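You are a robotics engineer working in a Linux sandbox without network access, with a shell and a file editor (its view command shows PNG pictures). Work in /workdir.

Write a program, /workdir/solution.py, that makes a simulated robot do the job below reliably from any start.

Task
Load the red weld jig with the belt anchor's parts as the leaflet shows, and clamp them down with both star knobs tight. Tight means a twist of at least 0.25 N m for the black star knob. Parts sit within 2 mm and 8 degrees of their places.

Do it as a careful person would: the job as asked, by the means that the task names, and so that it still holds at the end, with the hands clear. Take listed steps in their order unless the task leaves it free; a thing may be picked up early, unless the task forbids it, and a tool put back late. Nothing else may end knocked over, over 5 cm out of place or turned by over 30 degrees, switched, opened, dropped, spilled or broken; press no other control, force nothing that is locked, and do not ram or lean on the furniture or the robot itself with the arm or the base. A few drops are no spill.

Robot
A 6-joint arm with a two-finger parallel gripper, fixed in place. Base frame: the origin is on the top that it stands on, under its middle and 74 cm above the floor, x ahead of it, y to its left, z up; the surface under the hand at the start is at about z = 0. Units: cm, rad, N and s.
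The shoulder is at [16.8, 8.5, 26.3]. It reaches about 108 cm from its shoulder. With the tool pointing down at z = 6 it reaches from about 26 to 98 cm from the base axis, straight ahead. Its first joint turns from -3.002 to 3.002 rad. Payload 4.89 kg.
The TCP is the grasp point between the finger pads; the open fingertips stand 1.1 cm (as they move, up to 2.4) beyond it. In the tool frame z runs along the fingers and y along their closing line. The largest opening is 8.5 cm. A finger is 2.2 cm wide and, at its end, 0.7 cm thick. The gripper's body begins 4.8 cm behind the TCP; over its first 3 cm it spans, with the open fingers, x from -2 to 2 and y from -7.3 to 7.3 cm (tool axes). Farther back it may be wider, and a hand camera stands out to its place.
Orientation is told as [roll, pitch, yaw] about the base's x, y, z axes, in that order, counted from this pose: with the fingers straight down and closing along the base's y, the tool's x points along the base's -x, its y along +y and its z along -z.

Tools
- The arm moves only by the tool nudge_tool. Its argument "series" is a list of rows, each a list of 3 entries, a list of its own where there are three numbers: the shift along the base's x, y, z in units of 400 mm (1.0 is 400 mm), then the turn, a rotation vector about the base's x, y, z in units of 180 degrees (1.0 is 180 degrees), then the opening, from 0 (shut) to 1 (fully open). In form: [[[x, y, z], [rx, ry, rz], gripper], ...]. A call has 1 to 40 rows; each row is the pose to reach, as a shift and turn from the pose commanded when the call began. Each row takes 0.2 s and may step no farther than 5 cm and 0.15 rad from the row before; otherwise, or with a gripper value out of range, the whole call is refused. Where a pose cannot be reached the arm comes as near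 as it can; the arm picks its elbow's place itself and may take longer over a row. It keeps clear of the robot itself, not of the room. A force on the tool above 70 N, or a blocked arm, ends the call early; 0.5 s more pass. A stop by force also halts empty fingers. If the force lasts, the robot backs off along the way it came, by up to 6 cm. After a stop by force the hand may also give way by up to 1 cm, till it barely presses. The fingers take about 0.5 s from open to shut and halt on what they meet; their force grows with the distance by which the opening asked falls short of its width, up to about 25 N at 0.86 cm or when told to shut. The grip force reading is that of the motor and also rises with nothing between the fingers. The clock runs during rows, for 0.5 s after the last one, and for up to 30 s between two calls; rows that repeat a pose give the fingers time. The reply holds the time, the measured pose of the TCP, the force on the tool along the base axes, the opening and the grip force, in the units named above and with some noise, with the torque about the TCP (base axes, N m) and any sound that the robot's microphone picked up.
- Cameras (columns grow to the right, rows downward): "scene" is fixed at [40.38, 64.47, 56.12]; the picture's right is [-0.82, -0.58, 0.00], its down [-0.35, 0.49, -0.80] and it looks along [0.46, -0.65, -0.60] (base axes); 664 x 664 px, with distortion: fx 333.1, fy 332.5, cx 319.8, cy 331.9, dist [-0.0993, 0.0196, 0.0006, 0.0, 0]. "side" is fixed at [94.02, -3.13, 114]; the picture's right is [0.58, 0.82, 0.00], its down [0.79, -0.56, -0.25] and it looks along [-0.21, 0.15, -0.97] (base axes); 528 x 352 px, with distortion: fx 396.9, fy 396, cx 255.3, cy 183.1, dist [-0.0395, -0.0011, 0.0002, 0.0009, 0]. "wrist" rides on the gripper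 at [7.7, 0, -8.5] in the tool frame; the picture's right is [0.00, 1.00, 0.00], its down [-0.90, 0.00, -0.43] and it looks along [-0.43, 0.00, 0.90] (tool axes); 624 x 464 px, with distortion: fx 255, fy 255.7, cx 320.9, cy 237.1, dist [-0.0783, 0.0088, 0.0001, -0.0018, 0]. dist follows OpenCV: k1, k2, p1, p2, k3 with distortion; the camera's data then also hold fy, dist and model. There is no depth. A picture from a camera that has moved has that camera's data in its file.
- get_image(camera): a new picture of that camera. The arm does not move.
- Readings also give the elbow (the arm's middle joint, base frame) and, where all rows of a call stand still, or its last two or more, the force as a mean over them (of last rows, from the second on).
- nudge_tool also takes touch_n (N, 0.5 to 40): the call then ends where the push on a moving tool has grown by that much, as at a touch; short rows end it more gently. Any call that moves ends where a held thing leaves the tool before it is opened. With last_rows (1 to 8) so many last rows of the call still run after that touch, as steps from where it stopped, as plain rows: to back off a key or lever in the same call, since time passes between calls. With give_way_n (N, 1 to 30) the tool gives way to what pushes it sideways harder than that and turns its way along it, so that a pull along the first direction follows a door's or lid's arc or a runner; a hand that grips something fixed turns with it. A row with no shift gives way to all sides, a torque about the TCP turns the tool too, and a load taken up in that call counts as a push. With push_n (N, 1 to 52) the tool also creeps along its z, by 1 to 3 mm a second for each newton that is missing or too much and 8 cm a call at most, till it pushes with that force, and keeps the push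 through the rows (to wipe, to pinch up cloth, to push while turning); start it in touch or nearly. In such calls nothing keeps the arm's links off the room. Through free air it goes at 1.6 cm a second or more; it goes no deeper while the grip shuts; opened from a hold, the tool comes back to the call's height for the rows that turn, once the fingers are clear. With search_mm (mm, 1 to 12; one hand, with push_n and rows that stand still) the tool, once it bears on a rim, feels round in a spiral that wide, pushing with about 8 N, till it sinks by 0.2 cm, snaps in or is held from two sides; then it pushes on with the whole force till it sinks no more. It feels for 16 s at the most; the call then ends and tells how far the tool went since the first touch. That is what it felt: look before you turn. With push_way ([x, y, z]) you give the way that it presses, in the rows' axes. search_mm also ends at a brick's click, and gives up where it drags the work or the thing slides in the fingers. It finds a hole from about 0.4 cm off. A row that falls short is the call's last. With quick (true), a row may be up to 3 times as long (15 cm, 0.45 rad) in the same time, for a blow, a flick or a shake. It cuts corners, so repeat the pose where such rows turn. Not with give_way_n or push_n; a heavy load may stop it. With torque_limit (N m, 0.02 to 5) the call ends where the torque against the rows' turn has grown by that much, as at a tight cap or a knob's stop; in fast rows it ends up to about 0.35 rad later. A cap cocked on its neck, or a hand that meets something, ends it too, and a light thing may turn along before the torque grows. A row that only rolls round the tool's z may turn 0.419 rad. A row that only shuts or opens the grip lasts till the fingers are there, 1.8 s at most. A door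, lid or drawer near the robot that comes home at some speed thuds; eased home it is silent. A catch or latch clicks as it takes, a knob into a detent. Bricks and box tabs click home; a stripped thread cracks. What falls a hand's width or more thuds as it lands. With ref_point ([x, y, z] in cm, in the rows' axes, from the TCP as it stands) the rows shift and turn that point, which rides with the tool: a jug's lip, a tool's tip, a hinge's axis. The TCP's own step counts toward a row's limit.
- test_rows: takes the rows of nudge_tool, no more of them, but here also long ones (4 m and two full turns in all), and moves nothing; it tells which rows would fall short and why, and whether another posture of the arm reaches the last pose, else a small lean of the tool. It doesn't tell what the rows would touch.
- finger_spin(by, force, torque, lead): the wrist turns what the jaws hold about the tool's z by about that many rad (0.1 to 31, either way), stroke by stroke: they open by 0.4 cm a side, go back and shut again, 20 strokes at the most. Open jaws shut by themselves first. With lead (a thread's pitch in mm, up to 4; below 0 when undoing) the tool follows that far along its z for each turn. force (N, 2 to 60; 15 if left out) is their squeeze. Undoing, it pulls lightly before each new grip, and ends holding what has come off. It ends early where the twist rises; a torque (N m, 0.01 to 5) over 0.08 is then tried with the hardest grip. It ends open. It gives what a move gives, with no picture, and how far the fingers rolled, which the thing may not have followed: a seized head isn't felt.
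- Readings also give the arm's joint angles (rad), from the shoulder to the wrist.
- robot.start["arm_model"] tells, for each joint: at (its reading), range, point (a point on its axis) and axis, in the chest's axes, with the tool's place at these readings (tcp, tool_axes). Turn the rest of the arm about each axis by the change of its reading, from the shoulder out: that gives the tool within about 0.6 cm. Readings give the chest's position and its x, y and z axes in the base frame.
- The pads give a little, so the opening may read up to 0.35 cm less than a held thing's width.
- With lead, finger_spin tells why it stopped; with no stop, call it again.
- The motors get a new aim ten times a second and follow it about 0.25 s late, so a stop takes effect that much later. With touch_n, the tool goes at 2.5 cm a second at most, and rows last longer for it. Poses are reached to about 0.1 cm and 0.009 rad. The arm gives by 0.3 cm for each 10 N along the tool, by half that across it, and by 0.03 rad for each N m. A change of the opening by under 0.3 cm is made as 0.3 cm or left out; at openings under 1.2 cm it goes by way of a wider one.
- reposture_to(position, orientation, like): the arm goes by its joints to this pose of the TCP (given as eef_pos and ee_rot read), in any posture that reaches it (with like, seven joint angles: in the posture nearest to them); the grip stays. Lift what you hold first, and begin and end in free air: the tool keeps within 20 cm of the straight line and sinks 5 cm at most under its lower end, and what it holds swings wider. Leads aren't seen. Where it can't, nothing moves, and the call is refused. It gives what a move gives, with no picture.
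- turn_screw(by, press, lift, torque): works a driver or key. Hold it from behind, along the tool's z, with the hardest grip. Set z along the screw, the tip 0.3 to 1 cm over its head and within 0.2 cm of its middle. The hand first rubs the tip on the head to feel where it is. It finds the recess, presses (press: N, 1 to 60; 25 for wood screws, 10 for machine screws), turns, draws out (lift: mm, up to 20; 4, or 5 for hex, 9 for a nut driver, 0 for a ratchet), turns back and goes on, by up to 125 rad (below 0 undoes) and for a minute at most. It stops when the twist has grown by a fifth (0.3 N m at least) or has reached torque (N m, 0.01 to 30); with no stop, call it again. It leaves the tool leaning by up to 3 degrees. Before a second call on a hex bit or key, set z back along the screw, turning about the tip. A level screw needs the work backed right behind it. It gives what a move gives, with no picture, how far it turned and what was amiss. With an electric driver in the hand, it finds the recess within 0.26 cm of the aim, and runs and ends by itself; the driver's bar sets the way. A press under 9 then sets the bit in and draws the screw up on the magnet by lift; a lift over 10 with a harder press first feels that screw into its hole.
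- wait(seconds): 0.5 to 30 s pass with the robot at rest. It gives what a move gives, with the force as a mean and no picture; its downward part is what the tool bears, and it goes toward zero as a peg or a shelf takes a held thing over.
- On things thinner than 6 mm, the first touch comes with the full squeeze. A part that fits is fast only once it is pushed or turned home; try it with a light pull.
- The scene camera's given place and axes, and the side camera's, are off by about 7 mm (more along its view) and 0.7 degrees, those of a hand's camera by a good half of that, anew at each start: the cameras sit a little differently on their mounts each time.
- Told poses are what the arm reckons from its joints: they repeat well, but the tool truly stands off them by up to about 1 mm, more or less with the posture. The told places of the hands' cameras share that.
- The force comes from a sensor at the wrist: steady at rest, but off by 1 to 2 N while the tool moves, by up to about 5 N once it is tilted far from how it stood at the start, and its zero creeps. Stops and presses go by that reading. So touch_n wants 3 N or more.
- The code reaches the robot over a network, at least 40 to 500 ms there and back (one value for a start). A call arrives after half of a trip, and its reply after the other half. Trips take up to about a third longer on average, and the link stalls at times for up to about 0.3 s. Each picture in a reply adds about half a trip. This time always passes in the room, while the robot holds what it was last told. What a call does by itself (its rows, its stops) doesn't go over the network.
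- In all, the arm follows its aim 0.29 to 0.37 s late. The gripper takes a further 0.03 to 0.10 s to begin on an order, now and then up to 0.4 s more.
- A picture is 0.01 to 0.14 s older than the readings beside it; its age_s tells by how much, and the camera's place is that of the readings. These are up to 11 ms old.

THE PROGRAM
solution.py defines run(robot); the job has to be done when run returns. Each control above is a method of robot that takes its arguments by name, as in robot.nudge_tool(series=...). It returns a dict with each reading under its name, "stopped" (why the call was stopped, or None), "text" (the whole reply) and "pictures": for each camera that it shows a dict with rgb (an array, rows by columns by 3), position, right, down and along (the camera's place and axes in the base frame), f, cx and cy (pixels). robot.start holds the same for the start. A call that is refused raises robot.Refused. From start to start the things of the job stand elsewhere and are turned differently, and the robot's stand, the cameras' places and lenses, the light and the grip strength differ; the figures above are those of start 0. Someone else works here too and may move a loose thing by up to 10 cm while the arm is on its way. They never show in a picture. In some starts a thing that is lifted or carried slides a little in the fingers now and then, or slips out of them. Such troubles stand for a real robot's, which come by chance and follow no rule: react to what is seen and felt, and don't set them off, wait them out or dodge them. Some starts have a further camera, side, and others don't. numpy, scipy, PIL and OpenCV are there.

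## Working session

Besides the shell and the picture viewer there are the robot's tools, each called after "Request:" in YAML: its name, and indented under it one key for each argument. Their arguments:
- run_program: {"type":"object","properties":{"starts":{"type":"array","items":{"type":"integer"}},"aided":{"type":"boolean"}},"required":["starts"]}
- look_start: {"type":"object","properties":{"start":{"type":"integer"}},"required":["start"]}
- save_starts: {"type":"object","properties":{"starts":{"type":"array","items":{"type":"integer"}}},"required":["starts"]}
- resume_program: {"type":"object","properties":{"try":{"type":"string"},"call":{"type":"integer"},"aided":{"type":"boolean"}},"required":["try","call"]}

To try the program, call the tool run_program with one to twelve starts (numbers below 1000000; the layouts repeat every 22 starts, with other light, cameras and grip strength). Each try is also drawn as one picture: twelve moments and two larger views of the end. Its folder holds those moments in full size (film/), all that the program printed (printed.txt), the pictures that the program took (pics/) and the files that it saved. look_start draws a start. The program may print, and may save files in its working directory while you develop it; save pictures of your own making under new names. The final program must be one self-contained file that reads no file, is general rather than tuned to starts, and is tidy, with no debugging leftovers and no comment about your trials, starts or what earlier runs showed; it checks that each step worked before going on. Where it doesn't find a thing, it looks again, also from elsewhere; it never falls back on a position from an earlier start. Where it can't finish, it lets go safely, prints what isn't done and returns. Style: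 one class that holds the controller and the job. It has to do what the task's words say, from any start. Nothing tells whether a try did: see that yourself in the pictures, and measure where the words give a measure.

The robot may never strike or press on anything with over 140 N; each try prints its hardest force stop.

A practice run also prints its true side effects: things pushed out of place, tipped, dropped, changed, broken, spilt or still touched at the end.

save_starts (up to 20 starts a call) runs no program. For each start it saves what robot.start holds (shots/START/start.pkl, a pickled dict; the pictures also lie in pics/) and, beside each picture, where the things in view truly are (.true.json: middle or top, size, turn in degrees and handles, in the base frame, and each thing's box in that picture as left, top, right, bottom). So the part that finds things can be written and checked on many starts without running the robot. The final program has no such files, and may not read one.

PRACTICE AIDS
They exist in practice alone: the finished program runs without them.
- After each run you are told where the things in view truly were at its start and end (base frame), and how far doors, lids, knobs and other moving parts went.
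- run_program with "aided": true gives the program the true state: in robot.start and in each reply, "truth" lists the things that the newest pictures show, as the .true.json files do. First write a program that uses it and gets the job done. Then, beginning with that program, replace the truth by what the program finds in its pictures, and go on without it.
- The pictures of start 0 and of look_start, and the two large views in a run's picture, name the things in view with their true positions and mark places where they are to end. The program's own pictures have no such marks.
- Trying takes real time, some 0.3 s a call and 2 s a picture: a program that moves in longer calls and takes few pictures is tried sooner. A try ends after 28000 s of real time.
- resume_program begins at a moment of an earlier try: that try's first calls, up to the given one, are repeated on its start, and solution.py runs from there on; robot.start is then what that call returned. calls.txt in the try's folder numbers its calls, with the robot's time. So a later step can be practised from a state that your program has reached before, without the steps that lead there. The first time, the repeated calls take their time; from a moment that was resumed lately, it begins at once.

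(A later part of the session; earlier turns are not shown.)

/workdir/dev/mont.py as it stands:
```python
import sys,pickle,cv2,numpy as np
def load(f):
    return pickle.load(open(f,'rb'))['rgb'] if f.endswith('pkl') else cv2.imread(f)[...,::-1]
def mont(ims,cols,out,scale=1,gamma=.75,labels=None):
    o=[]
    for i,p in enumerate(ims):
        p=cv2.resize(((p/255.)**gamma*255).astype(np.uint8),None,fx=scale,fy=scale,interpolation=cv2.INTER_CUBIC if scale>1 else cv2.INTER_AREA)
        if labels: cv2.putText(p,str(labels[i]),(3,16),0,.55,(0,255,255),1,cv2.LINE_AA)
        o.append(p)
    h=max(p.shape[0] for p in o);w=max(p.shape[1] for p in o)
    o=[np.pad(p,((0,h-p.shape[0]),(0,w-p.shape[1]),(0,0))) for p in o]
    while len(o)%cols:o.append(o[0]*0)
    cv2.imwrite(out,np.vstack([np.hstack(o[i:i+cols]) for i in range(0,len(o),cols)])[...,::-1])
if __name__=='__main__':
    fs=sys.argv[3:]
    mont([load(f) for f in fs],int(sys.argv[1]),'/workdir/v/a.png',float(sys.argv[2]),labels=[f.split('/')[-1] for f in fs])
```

Request:
run_program:
  starts: [1,11]

```text
start 1: the program ran to its end; ended at 1142 s after 434 calls; force stops 0; side effects: none; picture: runs/010_start1/film.png
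truly, at the start (base frame, cm): long channel middle [63.4, 1.5, 1.4], turned 40.0 degrees; deep doubler middle [21.4, 7.0, 2.1], turned -25.0 degrees; shallow closing plate middle [63.0, 45.1, 0.7], turned -97.0 degrees; copper backing block middle [31.0, 12.4, 0.7], turned -119.0 degrees; black bulkhead middle [50.0, -12.3, 2.0], turned -117.0 degrees; gold angle bracket middle [31.1, -3.1, 2.0], turned -13.0 degrees; crush tube middle [19.0, -4.5, 2.0], turned -116.0 degrees; square weld nut middle [33.1, -12.6, 0.5], turned 132.0 degrees; square weld nut middle [45.5, -23.0, 0.5], turned -168.0 degrees; yellow strap clamp middle [22.7, -19.6, 0.7], turned -176.0 degrees; copper backing block middle [69.2, 36.5, 0.7], turned 57.0 degrees; black bulkhead middle [43.1, 25.0, 2.0], turned 44.0 degrees; gold angle bracket middle [79.8, 36.4, 2.0], turned 168.0 degrees; crush tube middle [78.0, 22.8, 2.0], turned -153.0 degrees; square weld nut middle [71.1, 23.4, 0.5], turned -104.0 degrees; square weld nut middle [49.7, 35.3, 0.5], turned -108.0 degrees
truly, at the end (base frame, cm): long channel middle [49.9, 13.8, 4.4], turned 45.0 degrees; deep doubler middle [49.8, 13.8, 5.4], turned 45.0 degrees; shallow closing plate middle [49.9, 13.8, 8.3], turned 45.0 degrees; copper backing block middle [56.5, 20.5, 2.3], turned -135.0 degrees; black bulkhead middle [55.3, 19.2, 5.3], turned 135.0 degrees; gold angle bracket middle [51.3, 22.3, 5.0], turned -135.0 degrees; crush tube middle [51.7, 15.6, 5.5], turned 69.0 degrees; square weld nut middle [41.1, 12.7, 3.7], turned 135.0 degrees; square weld nut middle [51.0, 22.6, 3.7], turned -135.0 degrees; yellow strap clamp middle [47.1, 3.4, 6.5], turned 45.0 degrees; copper backing block middle [43.2, 7.1, 2.3], turned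 -135.0 degrees; black bulkhead middle [44.5, 8.4, 5.2], turned -45.0 degrees; gold angle bracket middle [41.4, 12.4, 5.0], turned -135.0 degrees; crush tube middle [48.0, 11.9, 5.5], turned -111.0 degrees; square weld nut middle [41.9, 5.9, 3.7], turned -45.0 degrees; square weld nut middle [57.7, 21.8, 3.7], turned 45.0 degrees
le "solution.py", line 1534, in load
    log('LOAD', n, kind); return JigLoader.load(s, kind, target)
                                 ~~~~~~~~~~~~~~^^^^^^^^^^^^^^^^^
  File "solution.py", line 1475, in load
    raise Trouble(f"the {kind} does not go in")
<run_path>.Trouble: the knob does not go in

start 11: the program ran to its end; ended at 344 s after 151 calls; force stops 0; side effects: none; picture: runs/010_start11/film.png
truly, at the start (base frame, cm): long channel middle [74.3, 9.6, 1.4], turned 48.0 degrees; deep doubler middle [30.1, 9.7, 2.1], turned 4.0 degrees; shallow closing plate middle [77.0, 40.7, 0.7], turned -28.0 degrees; copper backing block middle [49.5, -15.7, 0.7], turned -13.0 degrees; black bulkhead middle [49.4, 2.5, 2.0], turned -116.0 degrees; gold angle bracket middle [29.7, -8.0, 2.0], turned 75.0 degrees; crush tube middle [57.3, 32.2, 2.0], turned 156.0 degrees; square weld nut middle [23.2, -2.8, 0.4], turned 50.0 degrees; square weld nut middle [41.1, 16.5, 0.4], turned 23.0 degrees; yellow strap clamp middle [52.2, -6.8, 0.7], turned -104.0 degrees; copper backing block middle [90.7, 38.9, 0.7], turned 106.0 degrees; black bulkhead middle [83.2, 53.6, 2.0], turned 53.0 degrees; gold angle bracket middle [99.3, 48.5, 2.0], turned 133.0 degrees; crush tube middle [62.8, 37.6, 2.0], turned -45.0 degrees; square weld nut middle [94.6, 26.7, 0.4], turned 49.0 degrees; square weld nut middle [76.2, 55.4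, 0.4], turned -19.0 degrees
truly, at the end (base frame, cm): long channel middle [64.0, 20.9, 4.4], turned 45.0 degrees; deep doubler middle [30.1, 9.7, 2.1], turned 4.0 degrees; shallow closing plate middle [77.0, 40.7, 0.7], turned -28.0 degrees; copper backing block middle [57.4, 14.2, 2.3], turned 45.0 degrees; black bulkhead middle [49.4, 2.5, 2.0], turned -116.0 degrees; gold angle bracket middle [48.6, -17.4, 2.1], turned 73.0 degrees; crush tube middle [57.3, 32.2, 2.0], turned 156.0 degrees; square weld nut middle [23.2, -2.8, 0.4], turned 50.0 degrees; square weld nut middle [41.1, 16.5, 0.4], turned 23.0 degrees; yellow strap clamp middle [52.2, -6.8, 0.7], turned -104.0 degrees; copper backing block middle [70.7, 27.5, 2.3], turned 45.0 degrees; black bulkhead middle [83.2, 53.6, 2.0], turned 53.0 degrees; gold angle bracket middle [55.5, 19.4, 5.0], turned -135.0 degrees; crush tube middle [62.8, 37.6, 2.0], turned -45.0 degrees; square weld nut middle [94.6, 26.7, 0.4], turned 49.0 degrees; square weld nut middle [76.2, 55.4, 0.4], turned -19.0 degrees
nv(grip.hold), grip.lift.way * STAND_OFF), max(grip.lift.gap, 3.0))
    ~~~~~~~~~~~^^^^^^^^^^^^^^^^^^^^^^^^^^^^^^^^^^^^^^^^^^^^^^^^^^^^^^^^^^^^^^^^^^^^^^^^^^^^^^^^^^^^^^^^^^
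  File "solution.py", line 1226, in travel
    raise Trouble("there is no free way")
<run_path>.Trouble: there is no free way
```

```bash
cd /workdir/runs; grep -v 'guarded end\| jig \[' 010_start1/log.txt | cut -c1-330 | sed 's/np.float64//; s/array//' | awk 'NR>1' | head -150
```

```text
[23 t43 r59] LOAD 0 block
[23 t43 r62]  pick block [69.18 36.6 ] lean 17 w 4.4 skew 0.0 gap 6.2 cost 2.0 direct
[25 t59 r72]   seen block ('0.86', ([-0.03, -0.05]), (-0.1))
[30 t71 r85]  picked True gap 4.39 F [0.2, 0.6, -2.3]
[31 t71 r89]   ! nudge_tool eef_pos: [70.36, 27.24, 13.69] ft_force: [0.2, 1.0, 0.4] ft_torque: [-0.16, 0.01, 0.04] finger_gap: 0.0 finger_force: 30.7 stopped in row 7: the held thing left the tool
[31 t73 r89]   let go at [23.11 -5.3  10.86] [14.2 -7.7 49. ] F [0.2, 1.0, 0.4] gap 0.0
[37 t83 r101]   find ['block', 'knob'] -> [('block', [72.2, 28.5], 0.6), ('knob', [79.6, 27.3], 0.3)]
[37 t83 r103]  pick block [72.25 28.49] lean 17 w 4.4 skew 0.0 gap 6.2 cost 2.0 direct
[39 t90 r109]   seen block ('0.92', ([ 0.03, -0.01]), (-0.1))
[44 t101 r119]  picked True gap 4.39 F [-0.2, 0.9, -2.5]
[46 t106 r127]   hold block sup 0.84 d [-0.05  0.06 -0.01] [-0.  -0.1 -0. ] gap 4.39
[48 t107 r135]   ! nudge_tool eef_pos: [42.24, 6.23, 7.04] ft_force: [-0.6, -0.3, -3.8] ft_torque: [-0.09, 0.02, -0.03] finger_gap: 4.39 finger_force: 37.4 stopped in row 23: TOUCH
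[51 t117 r142]   hold block sup 0.86 d [-0.01  0.01 -0.  ] [ 0.  -0.1 -0. ] gap 4.39
[53 t118 r151]   ! nudge_tool eef_pos: [42.28, 6.19, 6.73] ft_force: [-0.6, -0.3, -3.9] ft_torque: [-0.13, 0.1, -0.03] finger_gap: 4.39 finger_force: 38.6 stopped in row 24: TOUCH
[56 t128 r157]   hold block sup 0.87 d [-0.  0.  0.] [-0. -0. -0.] gap 4.39
[58 t130 r165]   ! nudge_tool eef_pos: [42.24, 6.28, 7.15] ft_force: [0.9, -0.6, -3.4] ft_torque: [-0.06, 0.11, 0.01] finger_gap: 4.39 finger_force: 37.8 stopped in row 22: TOUCH
[61 t139 r173]   hold block sup 0.87 d [-0.  0.  0.] [-0. -0. -0.] gap 4.39
[63 t140 r181]   ! nudge_tool eef_pos: [42.38, 6.16, 7.15] ft_force: [-0.8, -1.0, -3.1] ft_torque: [0.0, 0.03, -0.02] finger_gap: 4.39 finger_force: 38.1 stopped in row 22: TOUCH
[66 t149 r188]   hold block sup 0.87 d [-0. -0.  0.] [-0. -0. -0.] gap 4.39
[68 t151 r194]   ! nudge_tool eef_pos: [42.37, 6.28, 7.29] ft_force: [0.0, -0.2, -3.7] ft_torque: [-0.06, 0.1, 0.01] finger_gap: 4.39 finger_force: 38.1 stopped in row 21: TOUCH
[71 t160 r202]   hold block sup 0.86 d [-0.  0.  0.] [-0. -0. -0.] gap 4.39
[73 t162 r211]   ! nudge_tool eef_pos: [42.22, 6.13, 4.26] ft_force: [0.5, 0.5, -2.9] ft_torque: [-0.08, 0.02, -0.02] finger_gap: 4.39 finger_force: 38.0 stopped in row 30: TOUCH
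[73 t169 r211]   let go at [-9.46  0.01  1.64] [   0.1    0.4 -180. ] F [0.5, 0.5, -2.9] gap 5.6
[76 t172 r217]   seat block [-0.03  0.   -0.06] yaw -0.0 sup 0.91
[76 t172 r217] LOAD 1 block
[76 t172 r218]  pick block [31.03 12.46] lean 17 w 6.2 skew 0.0 gap 8.0 cost 2.1 direct
[78 t178 r224]   seen block ('0.82', ([ 0.06, -0.02]), (-0.1))
[83 t189 r233]  picked True gap 6.19 F [0.2, 0.1, -3.5]
[85 t192 r239]   hold block sup 0.75 d [0.03 0.03 0.01] [-0. -0.  0.] gap 6.19
[87 t193 r248]   ! nudge_tool eef_pos: [57.45, 19.52, 4.05] ft_force: [0.1, 0.3, -2.8] ft_torque: [-0.07, -0.01, 0.01] finger_gap: 6.19 finger_force: 37.6 stopped in row 30: TOUCH
[87 t200 r248]   let go at [ 9.39 -0.06  1.75] [-0.   0.2 -0. ] F [0.1, 0.3, -2.8] gap 7.4
[90 t204 r253]   seat block [-0.01  0.03 -0.02] yaw 0.1 sup 0.76
[90 t204 r253] LOAD 2 channel
[90 t204 r254]  pick channel [63.43  1.54] lean 0 w 5.6 skew 0.0 gap 7.4 cost 0.0 direct
[92 t208 r258]   seen channel ('0.74', ([-0.  ,  0.06]), (0.1))
[97 t220 r270]  picked True gap 5.59 F [-0.1, 0.7, -5.3]
[99 t222 r274]   hold channel sup 0.69 d [ 0.04  0.07 -0.03] [ 0.  -0.1  0.2] gap 5.59
[101 t231 r285]   let go at [0.   0.01 3.02] [-0.2  0.1  0. ] F [-0.1, 0.2, -1.7] gap 6.8
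[104 t234 r290]   seat channel [ 0.   -0.03  0.05] yaw 0.2 sup 0.79
[104 t234 r290] LOAD 3 bracket
[104 t234 r290]  pick bracket [79.94 36.87] lean 0 w 0.2 skew 0.0 gap 2.0 cost 0.6 direct
[106 t239 r295]   seen bracket ('0.64', ([ 0.02, -0.  ]), (-1.3))
[111 t250 r304]  picked True gap 0.23 F [0.1, 0.1, -1.0]
[113 t254 r311]   hold bracket sup 0.79 d [-0.04  0.06 -0.01] [-0.  -0.   0.1] gap 0.23
[115 t262 r319]   let go at [-7.02  5.38  3.02] [ 0.  -0.3  0.1] F [-0.9, 0.4, 4.3] gap 1.4
[118 t266 r326]   seat bracket [ 0.05  0.01 -0.01] yaw 0.1 sup 0.86
[118 t266 r326] LOAD 4 bracket
[118 t266 r326]  pick bracket [31.06 -3.44] lean 9 w 0.2 skew 0.0 gap 2.0 cost 1.2 direct
[120 t274 r333]   seen bracket ('0.70', ([-0.03,  0.03]), (0.2))
[125 t285 r342]  picked True gap 0.23 F [0.5, 0.4, -1.0]
[127 t293 r352]   hold bracket sup 0.76 d [ 0.02  0.05 -0.  ] [-0.  0.  0.] gap 0.23
[129 t301 r361]   let go at [7.02 5.38 3.01] [-0.2  0.   0. ] F [-0.6, 0.5, 3.2] gap 1.4
[132 t305 r365]   seat bracket [ 0.04 -0.02 -0.02] yaw 0.4 sup 0.80
[132 t305 r365] LOAD 5 doubler
[132 t305 r365]  pick doubler [21.35  7.13] lean 31 w 5.0 skew 0.0 gap 6.8 cost 1.8 direct
[134 t309 r370]   seen doubler ('0.74', ([ 0.04, -0.05]), (0.1))
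[139 t321 r380]  picked True gap 4.99 F [0.6, 0.4, -2.7]
[141 t324 r386]   hold doubler sup 0.69 d [ 0.02  0.07 -0.  ] [-0.  0.  0.] gap 4.99
[143 t326 r396]   ! nudge_tool eef_pos: [50.3, 14.2, 8.79] ft_force: [0.0, 1.0, -0.7] ft_torque: [0.03, -0.07, 0.06] finger_gap: 4.99 finger_force: 37.1 stopped in row 29: TOUCH
[146 t336 r403]   hold doubler sup 0.72 d [-0.12  0.01  0.27] [-0.  1. -0.] gap 4.99
[148 t345 r411]   let go at [-0.03  0.02  3.27] [  0.6   0.1 179.9] F [0.0, 1.4, 4.2] gap 6.2
[151 t349 r417]   seat doubler [-0.03  0.    0.01] yaw -0.3 sup 0.70
[151 t349 r417] LOAD 6 bulkhead
[151 t349 r418]  pick bulkhead [43.03 25.01] lean 0 w 0.2 skew 0.0 gap 2.0 cost 0.1 direct
[153 t356 r425]   seen bulkhead ('0.60', ([0.05, 0.01]), (0.3))
[158 t367 r435]  picked True gap 0.23 F [-0.2, 0.2, -0.9]
[160 t375 r447]   hold bulkhead sup 0.69 d [-0.14  0.1   0.18] [-0.1  0.3  0.2] gap 0.23
[162 t384 r456]   let go at [-7.69  0.03  3.17] [ 0.5  0.1 90.3] F [-3.2, 0.4, 1.4] gap 1.4
[165 t387 r461]   seat bulkhead [ 0.03  0.   -0.01] yaw 0.4 sup 0.88
[165 t387 r461] LOAD 7 bulkhead
[165 t387 r461]  pick bulkhead [ 50.   -12.26] lean 0 w 0.2 skew 0.0 gap 2.0 cost 0.0 direct
[167 t391 r464]   seen bulkhead ('0.71', ([0.  , 0.06]), (-0.0))
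[172 t402 r472]  picked True gap 0.23 F [0.3, 0.1, -0.9]
[174 t406 r479]   hold bulkhead sup 0.82 d [0.04 0.08 0.13] [-0.1 -0.4  0.2] gap 0.23
[176 t408 r485]   ! nudge_tool eef_pos: [54.31, 18.29, 10.2] ft_force: [0.3, -0.2, 1.1] ft_torque: [-0.02, 0.05, 0.01] finger_gap: 0.23 finger_force: 32.1 stopped in row 17: TOUCH
[179 t416 r491]   hold bulkhead sup 0.82 d [-0.    0.01 -0.  ] [-0. -0. -0.] gap 0.23
[181 t418 r497]   ! nudge_tool eef_pos: [54.31, 18.23, 10.21] ft_force: [0.6, 0.0, 1.0] ft_torque: [-0.02, 0.07, 0.02] finger_gap: 0.23 finger_force: 32.1 stopped in row 17: TOUCH
[184 t426 r503]   hold bulkhead sup 0.82 d [0. 0. 0.] [-0.  0. -0.] gap 0.23
[186 t428 r510]   ! nudge_tool eef_pos: [54.27, 18.32, 10.19] ft_force: [0.2, 0.1, 1.0] ft_torque: [-0.04, 0.0, -0.01] finger_gap: 0.23 finger_force: 32.8 stopped in row 17: TOUCH
[189 t436 r517]   hold bulkhead sup 0.83 d [0. 0. 0.] [-0.  0. -0.] gap 0.23
[191 t444 r526]   let go at [ 7.68 -0.14  3.15] [ -0.1  -0.1 -90.1] F [-0.3, 0.1, 0.5] gap 1.4
[194 t447 r532]   seat bulkhead [ 0.03 -0.   -0.01] yaw -0.0 sup 0.88
[194 t447 r532] LOAD 8 tube
[194 t447 r534]  pick tube [78.01 22.87] lean 0 w 2.0 skew 0.0 gap 3.8 cost 0.0 direct
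[196 t453 r539]   seen tube ('0.53', ([ 0.02, -0.04]), (0.8))
[201 t464 r549]  picked True gap 1.87 F [-0.1, 0.0, -0.6]
[203 t467 r555]   hold tube sup 0.83 d [ 0.07  0.06 -0.06] [-0.   1.1 -0. ] gap 1.87
[205 t469 r564]   ! nudge_tool eef_pos: [47.99, 11.96, 8.04] ft_force: [-0.1, 0.1, 1.2] ft_torque: [-0.06, -0.04, 0.02] finger_gap: 1.87 finger_force: 38.3 stopped in row 23: TOUCH
[205 t474 r564]   let go at [-2.61 -0.    3.62] [ 0.3 -0.1  0.3] F [-0.1, 0.1, 1.2] gap 3.2
[208 t478 r569]   seat tube [ 0.   -0.02  0.01] yaw 0.0 sup 0.75
[208 t478 r569] LOAD 9 tube
[208 t478 r571]  pick tube [19.   -4.47] lean 38 w 2.0 skew 0.0 gap 3.8 cost 2.0 direct
[210 t484 r577]   seen tube ('0.64', ([ 0.03, -0.01]), (-0.2))
[215 t492 r586]   ! nudge_tool eef_pos: [22.16, -7.7, 9.56] ft_force: [0.4, 0.4, -0.1] ft_torque: [-0.05, 0.05, 0.03] finger_gap: 0.0 finger_force: 30.6 stopped in row 7: the held thing left the tool
[215 t494 r586]   let go at [-34.84   5.09   4.9 ] [ -0.1  -0.  -45.5] F [0.4, 0.4, -0.1] gap 0.0
[221 t506 r596]   find ['tube'] -> [('tube', [19.7, -5.1], 0.64)]
[221 t506 r596]  pick tube [19.71 -5.09] lean 31 w 2.0 skew 0.0 gap 3.8 cost 1.4 direct
[223 t509 r600]   seen tube ('0.69', ([-0.1 ,  0.07]), (-3.5))
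[228 t520 r611]  picked True gap 1.85 F [0.0, 0.6, -1.5]
[230 t527 r621]   hold tube sup 0.83 d [ 0.12  0.06 -0.03] [-0.   0.9  0.4] gap 1.85
[232 t529 r628]   ! nudge_tool eef_pos: [51.28, 16.15, 8.31] ft_force: [-0.7, 0.3, 1.6] ft_torque: [-0.03, -0.01, 0.01] finger_gap: 1.85 finger_force: 37.0 stopped in row 23: TOUCH
[232 t534 r628]   let go at [ 2.67 -0.03  3.57] [ -0.4   0.3 134.7] F [-0.7, 0.3, 1.6] gap 3.2
[235 t538 r635]   seat tube [ 0.01 -0.04  0.03] yaw -0.0 sup 0.75
[235 t538 r635] LOAD 10 nut
[235 t538 r638]  pick nut [71.09 23.44] lean 0 w 1.9 skew 0.0 gap 3.7 cost 0.9 direct
[237 t545 r645]   seen nut ('0.84', ([-0.04, -0.07]), (-0.3))
[242 t556 r656]  picked True gap 1.87 F [-0.4, 0.5, -0.4]
[244 t559 r663]   hold nut sup 0.73 d [-0.04  0.   -0.  ] [ 0.  0. -0.] gap 1.87
[246 t567 r675]   let go at [-11.2   -0.01   3.32] [ 0.1  0.3 90.1] F [-1.6, 0.0, 5.5] gap 2.6
[249 t570 r680]   seat nut [ 0.04 -0.02  0.01] yaw -0.2 sup 0.93
[249 t570 r680] LOAD 11 nut
[249 t570 r683]  pick nut [49.72 35.33] lean 0 w 1.9 skew 0.0 gap 3.7 cost 0.9 direct
[251 t581 r693]   seen nut ('0.76', ([-0.05,  0.  ]), (-0.1))
[256 t591 r704]  picked True gap 1.92 F [0.0, -0.2, -0.7]
[258 t598 r715]   hold nut sup 0.88 d [-0.01  0.   -0.  ] [-0.  0.  0.] gap 1.87
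[260 t606 r723]   let go at [11.18 -0.06  3.21] [ 0.  -0.2 90.2] F [1.8, -2.0, 1.0] gap 2.6
[263 t609 r728]   seat nut [ 0.01 -0.01 -0.  ] yaw -0.3 sup 0.94
[263 t609 r728] LOAD 12 nut
[263 t609 r729]  pick nut [ 33.11 -12.5 ] lean 0 w 1.9 skew 0.0 gap 3.7 cost 0.6 direct
[265 t615 r735]   seen nut ('0.83', ([ 0.04, -0.06]), (-0.8))
[270 t626 r747]  picked True gap 1.87 F [-0.1, 0.3, -0.3]
[272 t629 r755]   hold nut sup 0.82 d [-0.06  0.01 -0.01] [-0. -0.  0.] gap 1.87
[274 t637 r767]   let go at [-7.    5.3   3.24] [-0.1 -0.3 -0.2] F [-0.4, -0.2, 0.9] gap 3.1
[277 t640 r772]   seat nut [ 0.04  0.03 -0.02] yaw -0.3 sup 0.91
[277 t640 r772] LOAD 13 nut
[277 t640 r772]  pick nut [ 45.55 -22.95] lean 0 w 1.9 skew 0.0 gap 3.7 cost 0.6 direct
[279 t645 r779]   seen nut ('0.82', ([-0.01,  0.02]), (-1.4))
[284 t656 r790]  picked True gap 1.92 F [-0.5, -0.2, -0.6]
[286 t660 r797]   hold nut sup 0.69 d [-0.05  0.01 -0.01] [ 0. -0.  0.] gap 1.92
[288 t667 r807]   let go at [7.   5.38 3.26] [0.1 0.  0.1] F [-2.1, -0.9, 6.3] gap 3.1
[291 t671 r813]   seat nut [ 0.04  0.03 -0.02] yaw -0.2 sup 0.89
[291 t671 r813] LOAD 14 plate
[291 t671 r814]  pick plate [62.92 45.17] lean 0 w 5.0 skew 0.0 gap 6.8 cost 0.4 direct
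[293 t674 r818]   seen plate ('0.64', ([ 0.02, -0.05]), (-0.0))
[298 t686 r831]  picked True gap 4.99 F [-0.5, -0.2, -1.8]
[300 t692 r842]   hold plate sup 0.70 d [0.02 0.07 0.5 ] [0.  0.4 0.1] gap 4.99
[302 t694 r846]   hold plate sup 0.71 d [0. 0. 0.] [ 0. -0. -0.] gap 4.99
[304 t696 r855]   ! nudge_tool eef_pos: [49.91, 13.8, 10.48] ft_force: [-0.8, -0.4, 0.8] ft_torque: [-0.13, 0.05, 0.01] finger_gap: 4.99 finger_force: 37.1 stopped in row 15: TOUCH
[304 t700 r855]   let go at [-0.03  0.    7.62] [  -0.4    0.2 -180. ] F [-0.8, -0.4, 0.8] gap 6.2
[307 t703 r862]   seat plate [ 0.1  -0.02  0.04] yaw 0.1 sup 0.80
[307 t703 r862] LOAD 15 strap
[307 t703 r875]  pick strap [ 22.63 -19.48] lean 9 w 2.2 skew 0.0 gap 4.0 cost 1.2 direct
[309 t722 r889]   seen strap ('0.92', ([ 0.05, -0.  ]), (0.1))
[314 t732 r901]  picked True gap 2.21 F [0.2, -0.2, -2.4]
[316 t740 r913]   hold strap sup 0.90 d [ 0.    0.07 -0.13] [-0.  -0.5  0.2] gap 2.21
[318 t741 r925]   ! nudge_tool eef_pos: [47.21, 3.25, 8.61] ft_force: [-0.8, -0.8, 0.4] ft_torque: [0.04, -0.03, 0.02] finger_gap: 2.21 finger_force: 37.8 stopped in row 24: TOUCH
[318 t747 r925]   let go at [-9.47 -5.47  5.95] [-0.2  0.4  0. ] F [-0.8, -0.8, 0.4] gap 3.4
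[321 t750 r930]   seat strap [0.03 0.03 0.04] yaw 0.2 sup 0.83
[321 t750 r930] LOAD 16 strap
[321 t750 r944]  pick strap [83.82 24.32] lean 52 w 2.2 skew -0.6 gap 6.0 cost 5.0 park
```

```bash
cd /workdir/runs; grep -v 'guarded end\| jig \[' 010_start1/log.txt | cut -c1-430 | sed 's/np.float64//; s/array//' | awk 'NR>151' | head -50; head -1 010_start1/log.txt | cut -c1-900; echo; grep -v 'guarded end\| jig \[' 010_start11/log.txt | cut -c1-250 | sed 's/np.float64//; s/array//' | grep -v 'seen\|picked\|File\|~~\|\^\^' | head -70
```

```text
[323 t772 r963]   seen strap ('0.83', ([-0.  ,  0.03]), (0.1))
[328 t782 r975]  picked True gap 2.21 F [0.3, 0.0, -3.3]
[328 t782 r975]  park
[331 t790 r986]   let go at [28.03 -0.14  0.11] [-0.2 -0.1 12.2] F [-0.2, 0.0, 1.6] gap 7.0
[337 t802 r1001]   find ['strap'] -> [('strap', [70.2, 33.4], 0.87)]
[337 t802 r1001]  pick strap [70.2 33.4] lean 0 w 2.2 skew 0.0 gap 4.0 cost 0.5 direct
[339 t807 r1008]   seen strap ('0.95', ([0.02, 0.02]), (-0.0))
[344 t818 r1021]  picked True gap 2.21 F [-0.5, 0.1, -1.9]
[346 t820 r1028]   hold strap sup 0.90 d [-0.06  0.07 -0.01] [ 0.  -0.   0.1] gap 2.21
[348 t827 r1039]   let go at [ 9.47 -5.52  5.83] [-0.1  0.   0.1] F [-2.3, -0.5, 3.2] gap 3.4
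[351 t831 r1048]   seat strap [ 0.03 -0.    0.01] yaw 0.1 sup 0.91
[351 t831 r1048] LOAD 17 knob
[351 t831 r1048]  pick knob [79.62 27.34] lean 0 w 3.7 skew 0.0 gap 5.5 cost 0.0 direct
[353 t834 r1053]   seen knob ('0.10', ([ 0.  , -0.13]), (-3.4))
[357 t841 r1064]   find ['knob'] -> [('knob', [79.0, 27.3], 0.36)]
[357 t841 r1064]  picked False gap 8.53 F [0.1, -0.7, 0.1]
[357 t841 r1064]  pick knob [43.42 -7.35] lean 0 w 3.7 skew 0.0 gap 5.5 cost 0.0 direct
[359 t846 r1070]   seen knob ('0.77', ([0.04, 0.  ]), (0.3))
[364 t857 r1084]  picked True gap 3.72 F [-0.5, -0.2, -1.3]
[366 t860 r1091]   hold knob sup 0.60 d [-0.05  0.03 -0.01] [-0.  0.  0.] gap 3.72
[368 t862 r1098]   ! nudge_tool eef_pos: [47.14, 3.26, 11.22] ft_force: [0.8, 1.8, -1.2] ft_torque: [-0.37, -0.1, 0.01] finger_gap: 3.72 finger_force: 37.6 stopped in row 13: TOUCH
[369 t865 r1184]   ! finger_spin eef_pos: [47.1, 3.28, 10.93] ft_force: [-0.5, 0.1, -0.1] mean force: [-0.51, -0.13, -0.36] ft_torque: [-0.04, -0.08, -0.05] finger_gap: 5.51 finger_force: 0.1 fingers rolled: 18.326 strokes: 7
[370 t932 r1271]   ! finger_spin eef_pos: [47.1, 3.26, 10.71] ft_force: [-0.7, -0.5, -0.5] mean force: [-0.88, -0.33, -0.63] ft_torque: [0.06, -0.12, -0.01] finger_gap: 5.51 finger_force: 0.0 fingers rolled: 15.708 strokes: 6
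[371 t996 r1338]   ! finger_spin eef_pos: [47.09, 3.26, 10.61] ft_force: [-1.0, 0.0, -0.4] mean force: [-0.82, -0.06, -0.32] ft_torque: [-0.01, -0.13, -0.02] finger_gap: 5.51 finger_force: 0.0 fingers rolled: 3.944 strokes: 4 stopped: the twist at the wrist rose to the torque asked for
[371 t1032 r1338]   let go at [-9.47 -5.5   7.36] [ 1.   0.9 18.8] F [-1.0, 0.0, -0.4] gap 4.9
[374 t1036 r1344]   seat knob [-0.03  0.01 -0.01] yaw 1.0 sup 0.21
[374 t1036 r1344] LOAD 18 knob
[374 t1036 r1344]  pick knob [79.03 27.3 ] lean 0 w 3.7 skew 0.0 gap 5.5 cost 0.0 direct
[376 t1040 r1350]   seen knob ('0.16', ([-0.06,  0.05]), (0.4))
[380 t1046 r1361]   find ['knob'] -> [('knob', [79.0, 27.3], 0.33)]
[380 t1046 r1361]  picked False gap 8.53 F [-0.6, -0.3, -0.4]
[380 t1046 r1361]  pick knob [79.01 27.31] lean 0 w 3.7 skew 0.0 gap 5.5 cost 0.0 direct
[382 t1050 r1368]   seen knob ('0.16', ([-0.05,  0.09]), (-1.3))
[386 t1057 r1378]   find ['knob'] -> [('knob', [79.0, 27.3], 0.33)]
[386 t1057 r1378]  picked False gap 8.53 F [-1.0, -0.5, -0.4]
[386 t1057 r1378]  pick knob [79.02 27.34] lean 0 w 3.7 skew 0.0 gap 5.5 cost 0.0 direct
[388 t1061 r1384]   seen knob ('0.15', ([-0.06,  0.03]), (0.4))
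[392 t1068 r1394]   find ['knob'] -> [('knob', [79.0, 27.3], 0.34)]
[392 t1068 r1394]  picked False gap 8.53 F [-1.1, 0.0, -0.8]
[392 t1068 r1394]  pick knob [79.03 27.31] lean 0 w 3.7 skew 0.0 gap 5.5 cost 0.0 direct
[394 t1072 r1400]   seen knob ('0.16', ([-0.12,  0.15]), (-0.7))
[398 t1078 r1410]   find ['knob'] -> [('knob', [79.0, 27.3], 0.34)]
[398 t1078 r1410]  picked False gap 8.53 F [-0.6, -0.3, -0.4]
[398 t1078 r1410]  pick knob [79.03 27.3 ] lean 0 w 3.7 skew 0.0 gap 5.5 cost 0.0 direct
[400 t1082 r1415]   seen knob ('0.17', ([-0.08,  0.12]), (0.2))
[404 t1089 r1426]   find ['knob'] -> [('knob', [79.0, 27.3], 0.34)]
[404 t1089 r1426]  picked False gap 8.53 F [-0.9, -0.1, 0.1]
[404 t1089 r1426]  pick knob [79.04 27.31] lean 0 w 3.7 skew 0.0 gap 5.5 cost 0.0 direct
[406 t1093 r1432]   seen knob ('0.16', ([-0.05,  0.02]), (0.2))
[410 t1099 r1441]   find ['knob'] -> [('knob', [79.0, 27.3], 0.35)]
[23 t43 r59]   find 19 -> [('block', [31.0, 12.5], 0.82), ('strap', [22.6, -19.5], 0.84), ('block', [69.2, 36.6], 0.89), ('strap', [83.8, 24.3], 0.83), ('nut', [49.7, 35.3], 0.7), ('knob', [43.4, -7.3], 0.71), ('knob', [72.3, 29.9], 0.71), ('nut', [71.1, 23.4], 0.65), ('bulkhead', [43.0, 25.0], 0.61), ('bracket', [31.1, -3.4], 0.66), ('tube', [78.0, 22.9], 0.62), ('bracket', [79.9, 36.9], 0.66), ('nut', [33.1, -12.5], 0.58), ('nut', [45.6, -23.0], 0.64), ('channel', [63.4, 1.5], 0.58), ('tube', [19.0, -4.5], 0.57), ('bulkhead', [50.0, -12.3], 0.63), ('plate', [62.9, 45.2], 0.57), ('doubler', [21.4, 7.1], 0.43)]

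[23 t40 r56]   find 19 -> [('strap', [87.0, 29.6], 0.74), ('strap', [52.0, -6.9], 0.7), ('block', [90.6, 38.9], 0.77), ('block', [49.5, -15.7], 0.7), ('knob', [85.9, 22.0], 0.65), ('knob', [37.8, 1.0], 0.6), ('bracket', [30.1, -8.0], 0.62), ('tube', 
[23 t40 r56] LOAD 0 block
[23 t40 r58]  pick block [ 49.47 -15.69] lean 17 w 4.4 skew 0.0 gap 6.2 cost 1.9 direct
[32 t69 r86]   hold block sup 0.68 d [-0.03 -0.02 -0.  ] [-0. -0. -0.] gap 4.39
[34 t70 r95]   ! nudge_tool eef_pos: [56.39, 13.26, 4.27] ft_force: [-0.3, -0.8, -2.8] ft_torque: [0.05, 0.02, 0.02] finger_gap: 4.39 finger_force: 40.7 stopped in row 30: TOUCH
[34 t77 r95]   let go at [-9.31  0.    1.64] [ -0.    0.2 180. ] F [-0.3, -0.8, -2.8] gap 5.6
[37 t81 r100]   seat block [-0.    0.   -0.01] yaw -0.2 sup 0.86
[37 t81 r100] LOAD 1 block
[37 t81 r100]  pick block [90.64 38.87] lean 31 w 6.2 skew 0.0 gap 8.0 cost 2.1 direct
[46 t100 r123]   hold block sup 0.84 d [ 0.04 -0.02  0.02] [0.  1.3 0. ] gap 6.21
[48 t108 r132]   let go at [9.42 0.06 1.67] [-0.  -0.1 -0.1] F [-0.1, 0.9, 4.6] gap 7.4
[51 t112 r137]   seat block [0.01 0.02 0.  ] yaw -0.2 sup 0.85
[51 t112 r137] LOAD 2 channel
[51 t112 r138]  pick channel [74.21  9.55] lean 0 w 5.6 skew 0.0 gap 7.4 cost 0.3 direct
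[60 t131 r157]   hold channel sup 0.64 d [ 0.04 -0.03 -0.01] [0.  0.2 0.1] gap 5.59
[62 t140 r165]   let go at [ 0.08 -0.    3.05] [-0.1  0.   0.1] F [-0.1, 0.3, -0.4] gap 6.8
[65 t144 r171]   seat channel [-0.02  0.    0.08] yaw 0.1 sup 0.78
[65 t144 r171] LOAD 3 bracket
[65 t144 r171]  pick bracket [30.06 -8.05] lean 31 w 0.2 skew 0.0 gap 2.0 cost 2.1 direct
[72 t159 r187]   ! nudge_tool eef_pos: [26.58, -11.78, 12.18] ft_force: [-0.4, -1.1, -1.3] ft_torque: [0.23, -0.1, 0.01] finger_gap: 0.0 finger_force: 33.0 stopped in row 8: the held thing left the tool
[72 t161 r187]   let go at [-47.73   1.57   6.57] [  -0.1   -0.  -150.1] F [-0.4, -1.1, -1.3] gap 0.0
[78 t171 r198]   find ['bracket'] -> [('bracket', [24.6, -8.6], 0.38)]
[78 t171 r198]  pick bracket [24.63 -8.62] lean 31 w 0.2 skew 0.0 gap 2.0 cost 2.0 direct
[87 t193 r225]   hold bracket sup 0.60 d [-0.53 -0.02  1.17] [ 0.  -4.9  0. ] gap 0.23
[89 t195 r229]   hold bracket sup 0.61 d [-0.    0.01  0.  ] [ 0. -0.  0.] gap 0.23
[91 t196 r240]   ! nudge_tool eef_pos: [56.18, 17.19, 10.6] ft_force: [0.8, -1.0, -1.3] ft_torque: [0.2, 0.0, 0.07] finger_gap: 0.23 finger_force: 35.8 stopped in row 25: TOUCH
[94 t206 r248]   hold bracket sup 0.62 d [-0.01  0.01 -0.  ] [-0. -0.  0.] gap 0.23
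[96 t208 r258]   ! nudge_tool eef_pos: [56.11, 17.29, 10.59] ft_force: [-0.3, -1.2, -0.7] ft_torque: [0.21, -0.12, 0.04] finger_gap: 0.23 finger_force: 36.0 stopped in row 25: TOUCH
[99 t218 r267]   hold bracket sup 0.64 d [-0.01 -0.    0.  ] [0. 0. 0.] gap 0.23
[101 t219 r278]   ! nudge_tool eef_pos: [56.18, 17.16, 10.58] ft_force: [0.8, -0.8, 0.6] ft_torque: [0.15, 0.02, 0.06] finger_gap: 0.23 finger_force: 35.8 stopped in row 25: TOUCH
[104 t229 r287]   hold bracket sup 0.63 d [0. 0. 0.] [ 0. -0. -0.] gap 0.23
[106 t230 r296]   ! nudge_tool eef_pos: [56.2, 17.32, 10.57] ft_force: [0.8, -0.7, -0.2] ft_torque: [0.15, -0.02, 0.06] finger_gap: 0.23 finger_force: 35.4 stopped in row 25: TOUCH
[109 t240 r303]   hold bracket sup 0.63 d [0. 0. 0.] [ 0. -0. -0.] gap 0.23
[111 t242 r313]   ! nudge_tool eef_pos: [56.02, 17.09, 10.62] ft_force: [0.0, -1.1, -1.2] ft_torque: [0.19, -0.09, 0.06] finger_gap: 0.23 finger_force: 35.2 stopped in row 25: TOUCH
[112 t250 r316]  park
[115 t254 r332]   ! nudge_tool eef_pos: [50.19, -18.62, 6.02] ft_force: [0.2, -1.9, -0.2] ft_torque: [0.3, -0.06, 0.06] finger_gap: 0.23 finger_force: 36.0 stopped in row 14: TOUCH
[115 t258 r332]   let go at [-37.22 -15.23  -0.32] [ 1.1 -4.9 28. ] F [0.2, -1.9, -0.2] gap 3.0
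[121 t268 r344]   find ['bracket'] -> [('bracket', [50.5, -18.0], 0.69, 'DOWN', [-0.0, -1.0, -0.0])]
[121 t268 r346]  pick bracket [99.46 48.69] lean 38 w 0.2 skew 0.8 gap 4.4 cost 4.8 park
[128 t289 r364]  park
[131 t298 r374]   let go at [20.2  15.67  0.21] [  -0.2   -0.1 -149. ] F [-0.8, 2.9, 7.5] gap 5.4
[137 t310 r387]   find ['bracket'] -> [('bracket', [67.2, 45.9], 0.64)]
[137 t310 r389]  pick bracket [67.16 45.93] lean 0 w 0.2 skew 0.0 gap 2.0 cost 0.6 direct
[146 t332 r413]   hold bracket sup 0.72 d [ 0.02 -0.03  0.  ] [0. 0. 0.] gap 0.23
[148 t340 r423]   let go at [-6.93  5.39  2.96] [ 0.2 -0.2  0. ] F [-0.5, 0.0, 3.2] gap 1.4
[151 t344 r427]   seat bracket [ 0.01 -0.03  0.  ] yaw 0.2 sup 0.83
[151 t344 r427] LOAD 4 bracket
[151 t344 r429]  pick bracket [ 50.51 -18.01] lean 58 w 0.2 skew 0.0 gap 2.0 cost 8.7 park
[151 t344 r430] Traceback (most recent call last):
    else: j.work()
    self.load(kind, target)
    log('LOAD', n, kind); return JigLoader.load(s, kind, target)
    if self.pick(part, grip):
    self.travel(shifted(part.place @ inv(grip.hold), grip.lift.way * STAND_OFF), max(grip.lift.gap, 3.0))
    raise Trouble("there is no free way")
<run_path>.Trouble: there is no free way

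[151 t344 r430] END
```

```bash
cd /workdir/runs; grep ' jig \[\|LOAD\|let go' 010_start1/log.txt | sed 's/^\[[^]]*\] *//; s/\[-*0\. *-*0\. *-*0\. *\]$//; s/ \[[^]]*\] F/ F/; s/gap.*//' | tr '\n' ' ' | sed 's/LOAD/\nLOAD/g' | cut -c1-400; cd ../dev; cat crop.py; ls ../runs/010_start1/pics | tr '\n' ' ' | cut -c1-200; ls ../runs/010_start1/o*.jpg | xargs -n1 basename | tr '\n' ' '
```

```text
LOAD 0 block SLIP block in jig [23.95 -5.02 13.69] let go at [23.11 -5.3  10.86] F [0.2, 1.0, 0.4]  jig [ 0.07  0.01 -0.02]  jig [0.06 0.01 0.01]  jig [0.06 0.01 0.  ] [ 0.  0. -0.] jig [ 0.06 -0.   -0.02]  jig [ 0.07 -0.01 -0.01]  jig [ 0.06 -0.01  0.  ]  let go at [-9.46  0.01  1.64] F [0.5, 0.5, -2.9]  jig [ 0.07  0.   -0.  ]  
LOAD 1 block jig [-0.02 -0.04  0.  ] [ 0.  0. -0.] let go at [ 9.39 -0.06  1.75] F [0.1, 0.3, -2.8]  jig [ 0.   -0.01  0.02]  
LOAD 2 channel jig [ 0.03  0.01 -0.01]  let go at [0.   0.01 3.02] F [-0.1, 0.2, -1.7]  jig [ 0.02  0.01 -0.01]  
LOAD 3 bracket jig [0.02 0.01 0.  ]  let go at [-7.02  5.38  3.02] F [-0.9, 0.4, 4.3]  jig [ 0.02 -0.01 -0.  ] [ 0.  0. -0.] 
LOAD 4 bracket jig [ 0.02 -0.   -0.01]  let go at [7.02 5.38 3.01] F [-0.6, 0.5, 3.2]  jig [ 0.02  0.02 -0.  ] [ 0.  0. -0.] 
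LOAD 5 doubler jig [ 0.01 -0.03 -0.01] [ 0.  0. -0.] jig [ 0.02 -0.01  0.  ]  let go at [-0.03  0.02  3.27] F [0.0, 1.4, 4.2]  jig [ 0.06  0.   -0.  ] [ 0.  0. -0.] 
LOAD 6 bulkhead jig [-0.03  0.01 -0.04]  let go at [-7.69  0.03  3.17] F [-3.2, 0.4, 1.4]  jig [-0.01  0.   -0.03]  
LOAD 7 bulkhead jig [ 0.01  0.02 -0.  ] [ 0.  0. -0.] jig [ 0.    0.01 -0.  ]  jig [0.03 0.02 0.01]  jig [ 0.02 -0.01  0.01]  let go at [ 7.68 -0.14  3.15] F [-0.3, 0.1, 0.5]  jig [0.02 0.01 0.01]  
LOAD 8 tube jig [ 0.01 -0.01  0.01]  let go at [-2.61 -0.    3.62] F [-0.1, 0.1, 1.2]  jig [ 0.02 -0.    0.01] [0.  0.  0.1] 
LOAD 9 tube SLIP tube in jig [-34.85   4.33   9.56] let go at [-34.84   5.09   4.9 ] F [0.4, 0.4, -0.1]  jig [ 0.03 -0.02 -0.03] [ 0.  0. -0.] let go at [ 2.67 -0.03  3.57] F [-0.7, 0.3, 1.6]  jig [ 0.04 -0.01 -0.01]  
LOAD 10 nut jig [0.05 0.   0.06]  let go at [-11.2   -0.01   3.32] F [-1.6, 0.0, 5.5]  jig [0.01 0.01 0.05]  
LOAD 11 nut jig [ 0.01 -0.    0.03] [ 0.  0. -0.] let go at [11.18 -0.06  3.21] F [1.8, -2.0, 1.0]  jig [ 0.02 -0.    0.01]  
LOAD 12 nut jig [ 0.04 -0.07  0.03] [0.  0.  0.1] let go at [-7.    5.3   3.24] F [-0.4, -0.2, 0.9]  jig [ 0.02 -0.06  0.01] [0.  0.  0.1] 
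LOAD 13 nut jig [-0.   -0.03 -0.01] [ 0.  0. -0.] let go at [7.   5.38 3.26] F [-2.1, -0.9, 6.3]  jig [ 0.03 -0.04 -0.02] [ 0.  0. -0.] 
LOAD 14 plate jig [ 0.02 -0.   -0.02]  let go at [-0.03  0.    7.62] F [-0.8, -0.4, 0.8]  jig [ 0.03  0.01 -0.01] [ 0.  0. -0.] 
LOAD 15 strap jig [ 0.01  0.04 -0.02] [ 0.  0. -0.] let go at [-9.47 -5.47  5.95] F [-0.8, -0.8, 0.4]  jig [-0.    0.01 -0.03] [ 0.  0. -0.] 
LOAD 16 strap let go at [28.03 -0.14  0.11] F [-0.2, 0.0, 1.6]  jig [-0.   -0.04 -0.02]  let go at [ 9.47 -5.52  5.83] F [-2.3, -0.5, 3.2]  jig [ 0.02 -0.01 -0.04]  
LOAD 17 knob jig [ 0.01 -0.01  0.01]  let go at [-9.47 -5.5   7.36] F [-1.0, 0.0, -0.4]  jig [0.   0.   0.01]  
LOAD 18 knob     log('
LOAD', n, kind); return JigLoader.load(s, kind, target) 
import sys,cv2,numpy as np
from mont import mont
x0,y0,x1,y1=map(int,sys.argv[3].split(','))
mont([cv2.imread(f)[y0:y1,x0:x1,::-1] for f in sys.argv[4:]],int(sys.argv[1]),'/workdir/v/a.png',float(sys.argv[2]),gamma=1,labels=[f.split('/')[-1] for f in sys.argv[4:]])
000_scene.json 000_scene.png 000_side.json 000_side.png 000_wrist.json 000_wrist.png 003_wrist.json 003_wrist.png 006_wrist.json 006_wrist.png 008_wrist.json 008_wrist.png 011_wrist.json 011_wrist.png
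o025_seen.jpg o039_seen.jpg o046_hold.jpg o051_hold.jpg o056_hold.jpg o061_hold.jpg o066_hold.jpg o071_hold.jpg o076_seat.jpg o078_seen.jpg o085_hold.jpg o090_seat.jpg o092_seen.jpg o099_hold.jpg o104_seat.jpg o106_seen.jpg o113_hold.jpg o118_seat.jpg o120_seen.jpg o127_hold.jpg o132_seat.jpg o134_seen.jpg o141_hold.jpg o146_hold.jpg o151_seat.jpg o153_seen.jpg o160_hold.jpg o165_seat.jpg o167_seen.jpg o174_hold.jpg o179_hold.jpg o184_hold.jpg o189_hold.jpg o194_seat.jpg o196_seen.jpg o203_hold.jpg o208_seat.jpg o210_seen.jpg o223_seen.jpg o230_hold.jpg o235_seat.jpg o237_seen.jpg o244_hold.jpg o249_seat.jpg o251_seen.jpg o258_hold.jpg o263_seat.jpg o265_seen.jpg o272_hold.jpg o277_seat.jpg o279_seen.jpg o286_hold.jpg o291_seat.jpg o293_seen.jpg o300_hold.jpg o302_hold.jpg o307_seat.jpg o309_seen.jpg o316_hold.jpg o321_seat.jpg o323_seen.jpg o339_seen.jpg o346_hold.jpg o351_seat.jpg o353_seen.jpg o359_seen.jpg o366_hold.jpg o374_seat.jpg o376_seen.jpg o382_seen.jpg o388_seen.jpg o394_seen.jpg o400_seen.jpg o406_seen.jpg o412_seen.jpg o418_seen.jpg o424_seen.jpg o430_seen.jpg 
```

```bash
cd /workdir/dev; R=../runs/010_start1; python3 crop.py 2 0.75 300,250,1130,900 $R/o046_hold.jpg $R/o174_hold.jpg $R/o376_seen.jpg $R/o374_seat.jpg
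```

```text
(no output)
```

View /workdir/v/a.png

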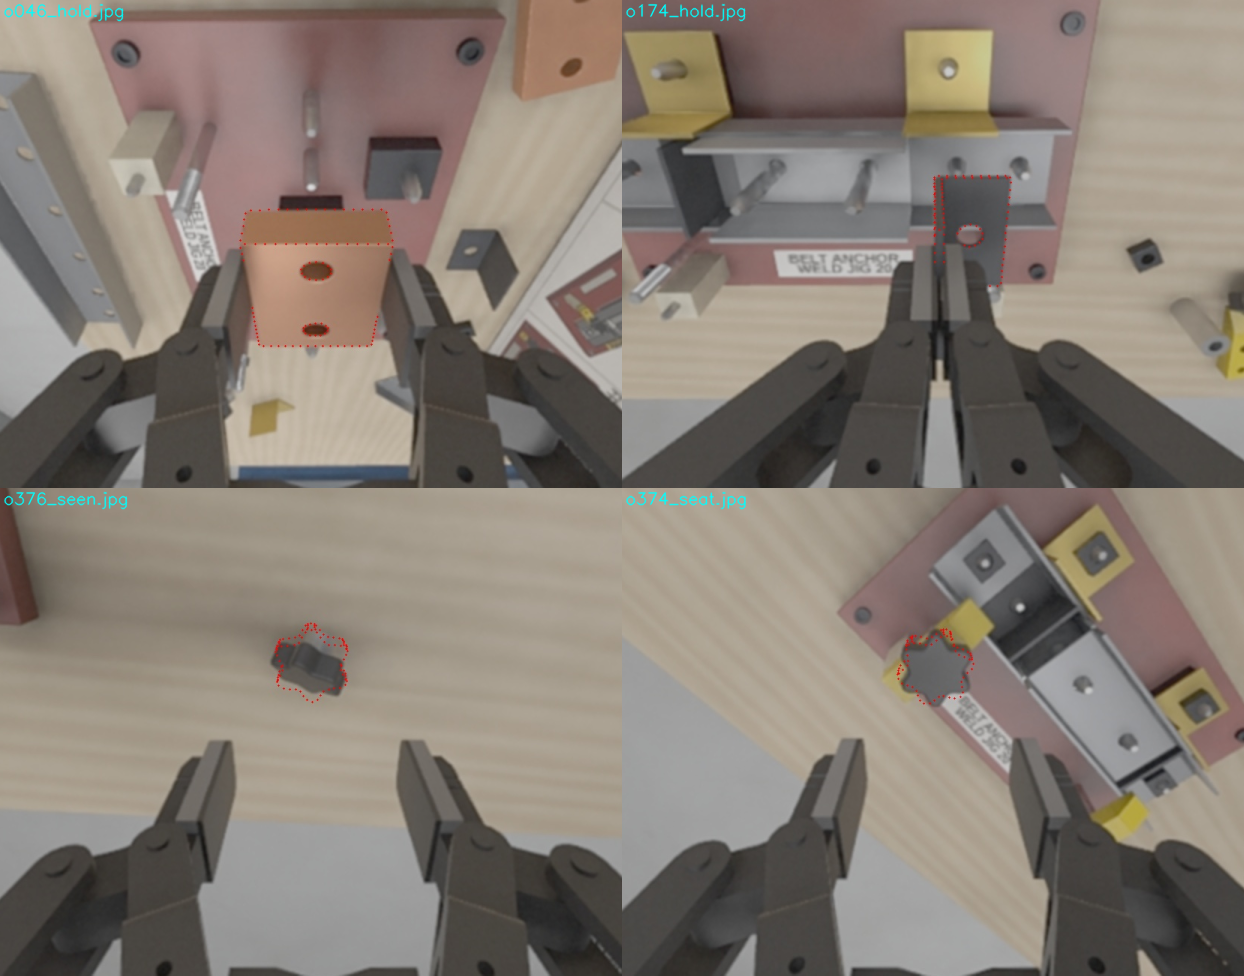

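```bash
cd /workdir/dev; R=../runs/010_start11; ls $R/o*.jpg | xargs -n1 basename | tr '\n' ' '; ls $R/pics | grep png | tr '\n' ' '; grep 'seen' $R/log.txt | tail -5; python3 - <<'E'
import cv2,sys
from mont import mont
R='../runs/010_start11/'
ims=[cv2.imread(R+'pics/076_wrist.png'),cv2.imread(R+'pics/078_wrist.png'),cv2.resize(cv2.imread(R+'o080_seen.jpg')[100:1028,88:1336],None,fx=.5,fy=.5),cv2.resize(cv2.imread(R+'o087_hold.jpg')[92:1020,88:1336],None,fx=.5,fy=.5)]
mont([i[...,::-1] for i in ims if i is not None],2,'/workdir/v/a.png',1,gamma=1)
E
```

```text
o025_seen.jpg o032_hold.jpg o037_seat.jpg o039_seen.jpg o046_hold.jpg o051_seat.jpg o053_seen.jpg o060_hold.jpg o065_seat.jpg o067_seen.jpg o080_seen.jpg o087_hold.jpg o089_hold.jpg o094_hold.jpg o099_hold.jpg o104_hold.jpg o109_hold.jpg o123_seen.jpg o139_seen.jpg o146_hold.jpg o151_seat.jpg 000_scene.png 000_side.png 000_wrist.png 003_wrist.png 006_wrist.png 008_wrist.png 011_wrist.png 013_wrist.png 016_wrist.png 018_wrist.png 021_wrist.png 023_wrist.png 026_wrist.png 028_wrist.png 031_wrist.png 040_wrist.png 046_wrist.png 049_wrist.png 058_wrist.png 065_wrist.png 068_wrist.png 076_wrist.png 083_wrist.png 086_wrist.png 096_wrist.png 099_wrist.png 101_wrist.png 110_wrist.png 112_wrist.png 118_wrist.png 124_wrist.png 130_wrist.png 135_wrist.png 147_wrist.png 150_wrist.png 152_wrist.png 166_wrist.png 168_wrist.png 171_wrist.png 178_wrist.png 184_wrist.png [53 t118 r143]   seen channel ('0.67', array([0.06, 0.01]), np.float64(0.0))
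[67 t151 r178]   seen bracket ('0.79', array([ 0.1 , -0.01]), np.float64(0.6))
[80 t177 r204]   seen bracket ('0.49', array([0.05, 0.01]), np.float64(1.7))
[123 t278 r354]   seen bracket ('0.49', array([-0.06,  0.05]), np.float64(2.3))
[139 t316 r396]   seen bracket ('0.66', array([ 0.03, -0.04]), np.float64(-1.4))[ WARN:0@0.021] global loadsave.cpp:275 findDecoder imread_('../runs/010_start11/pics/078_wrist.png'): can't open/read file: check file path/integrity
```

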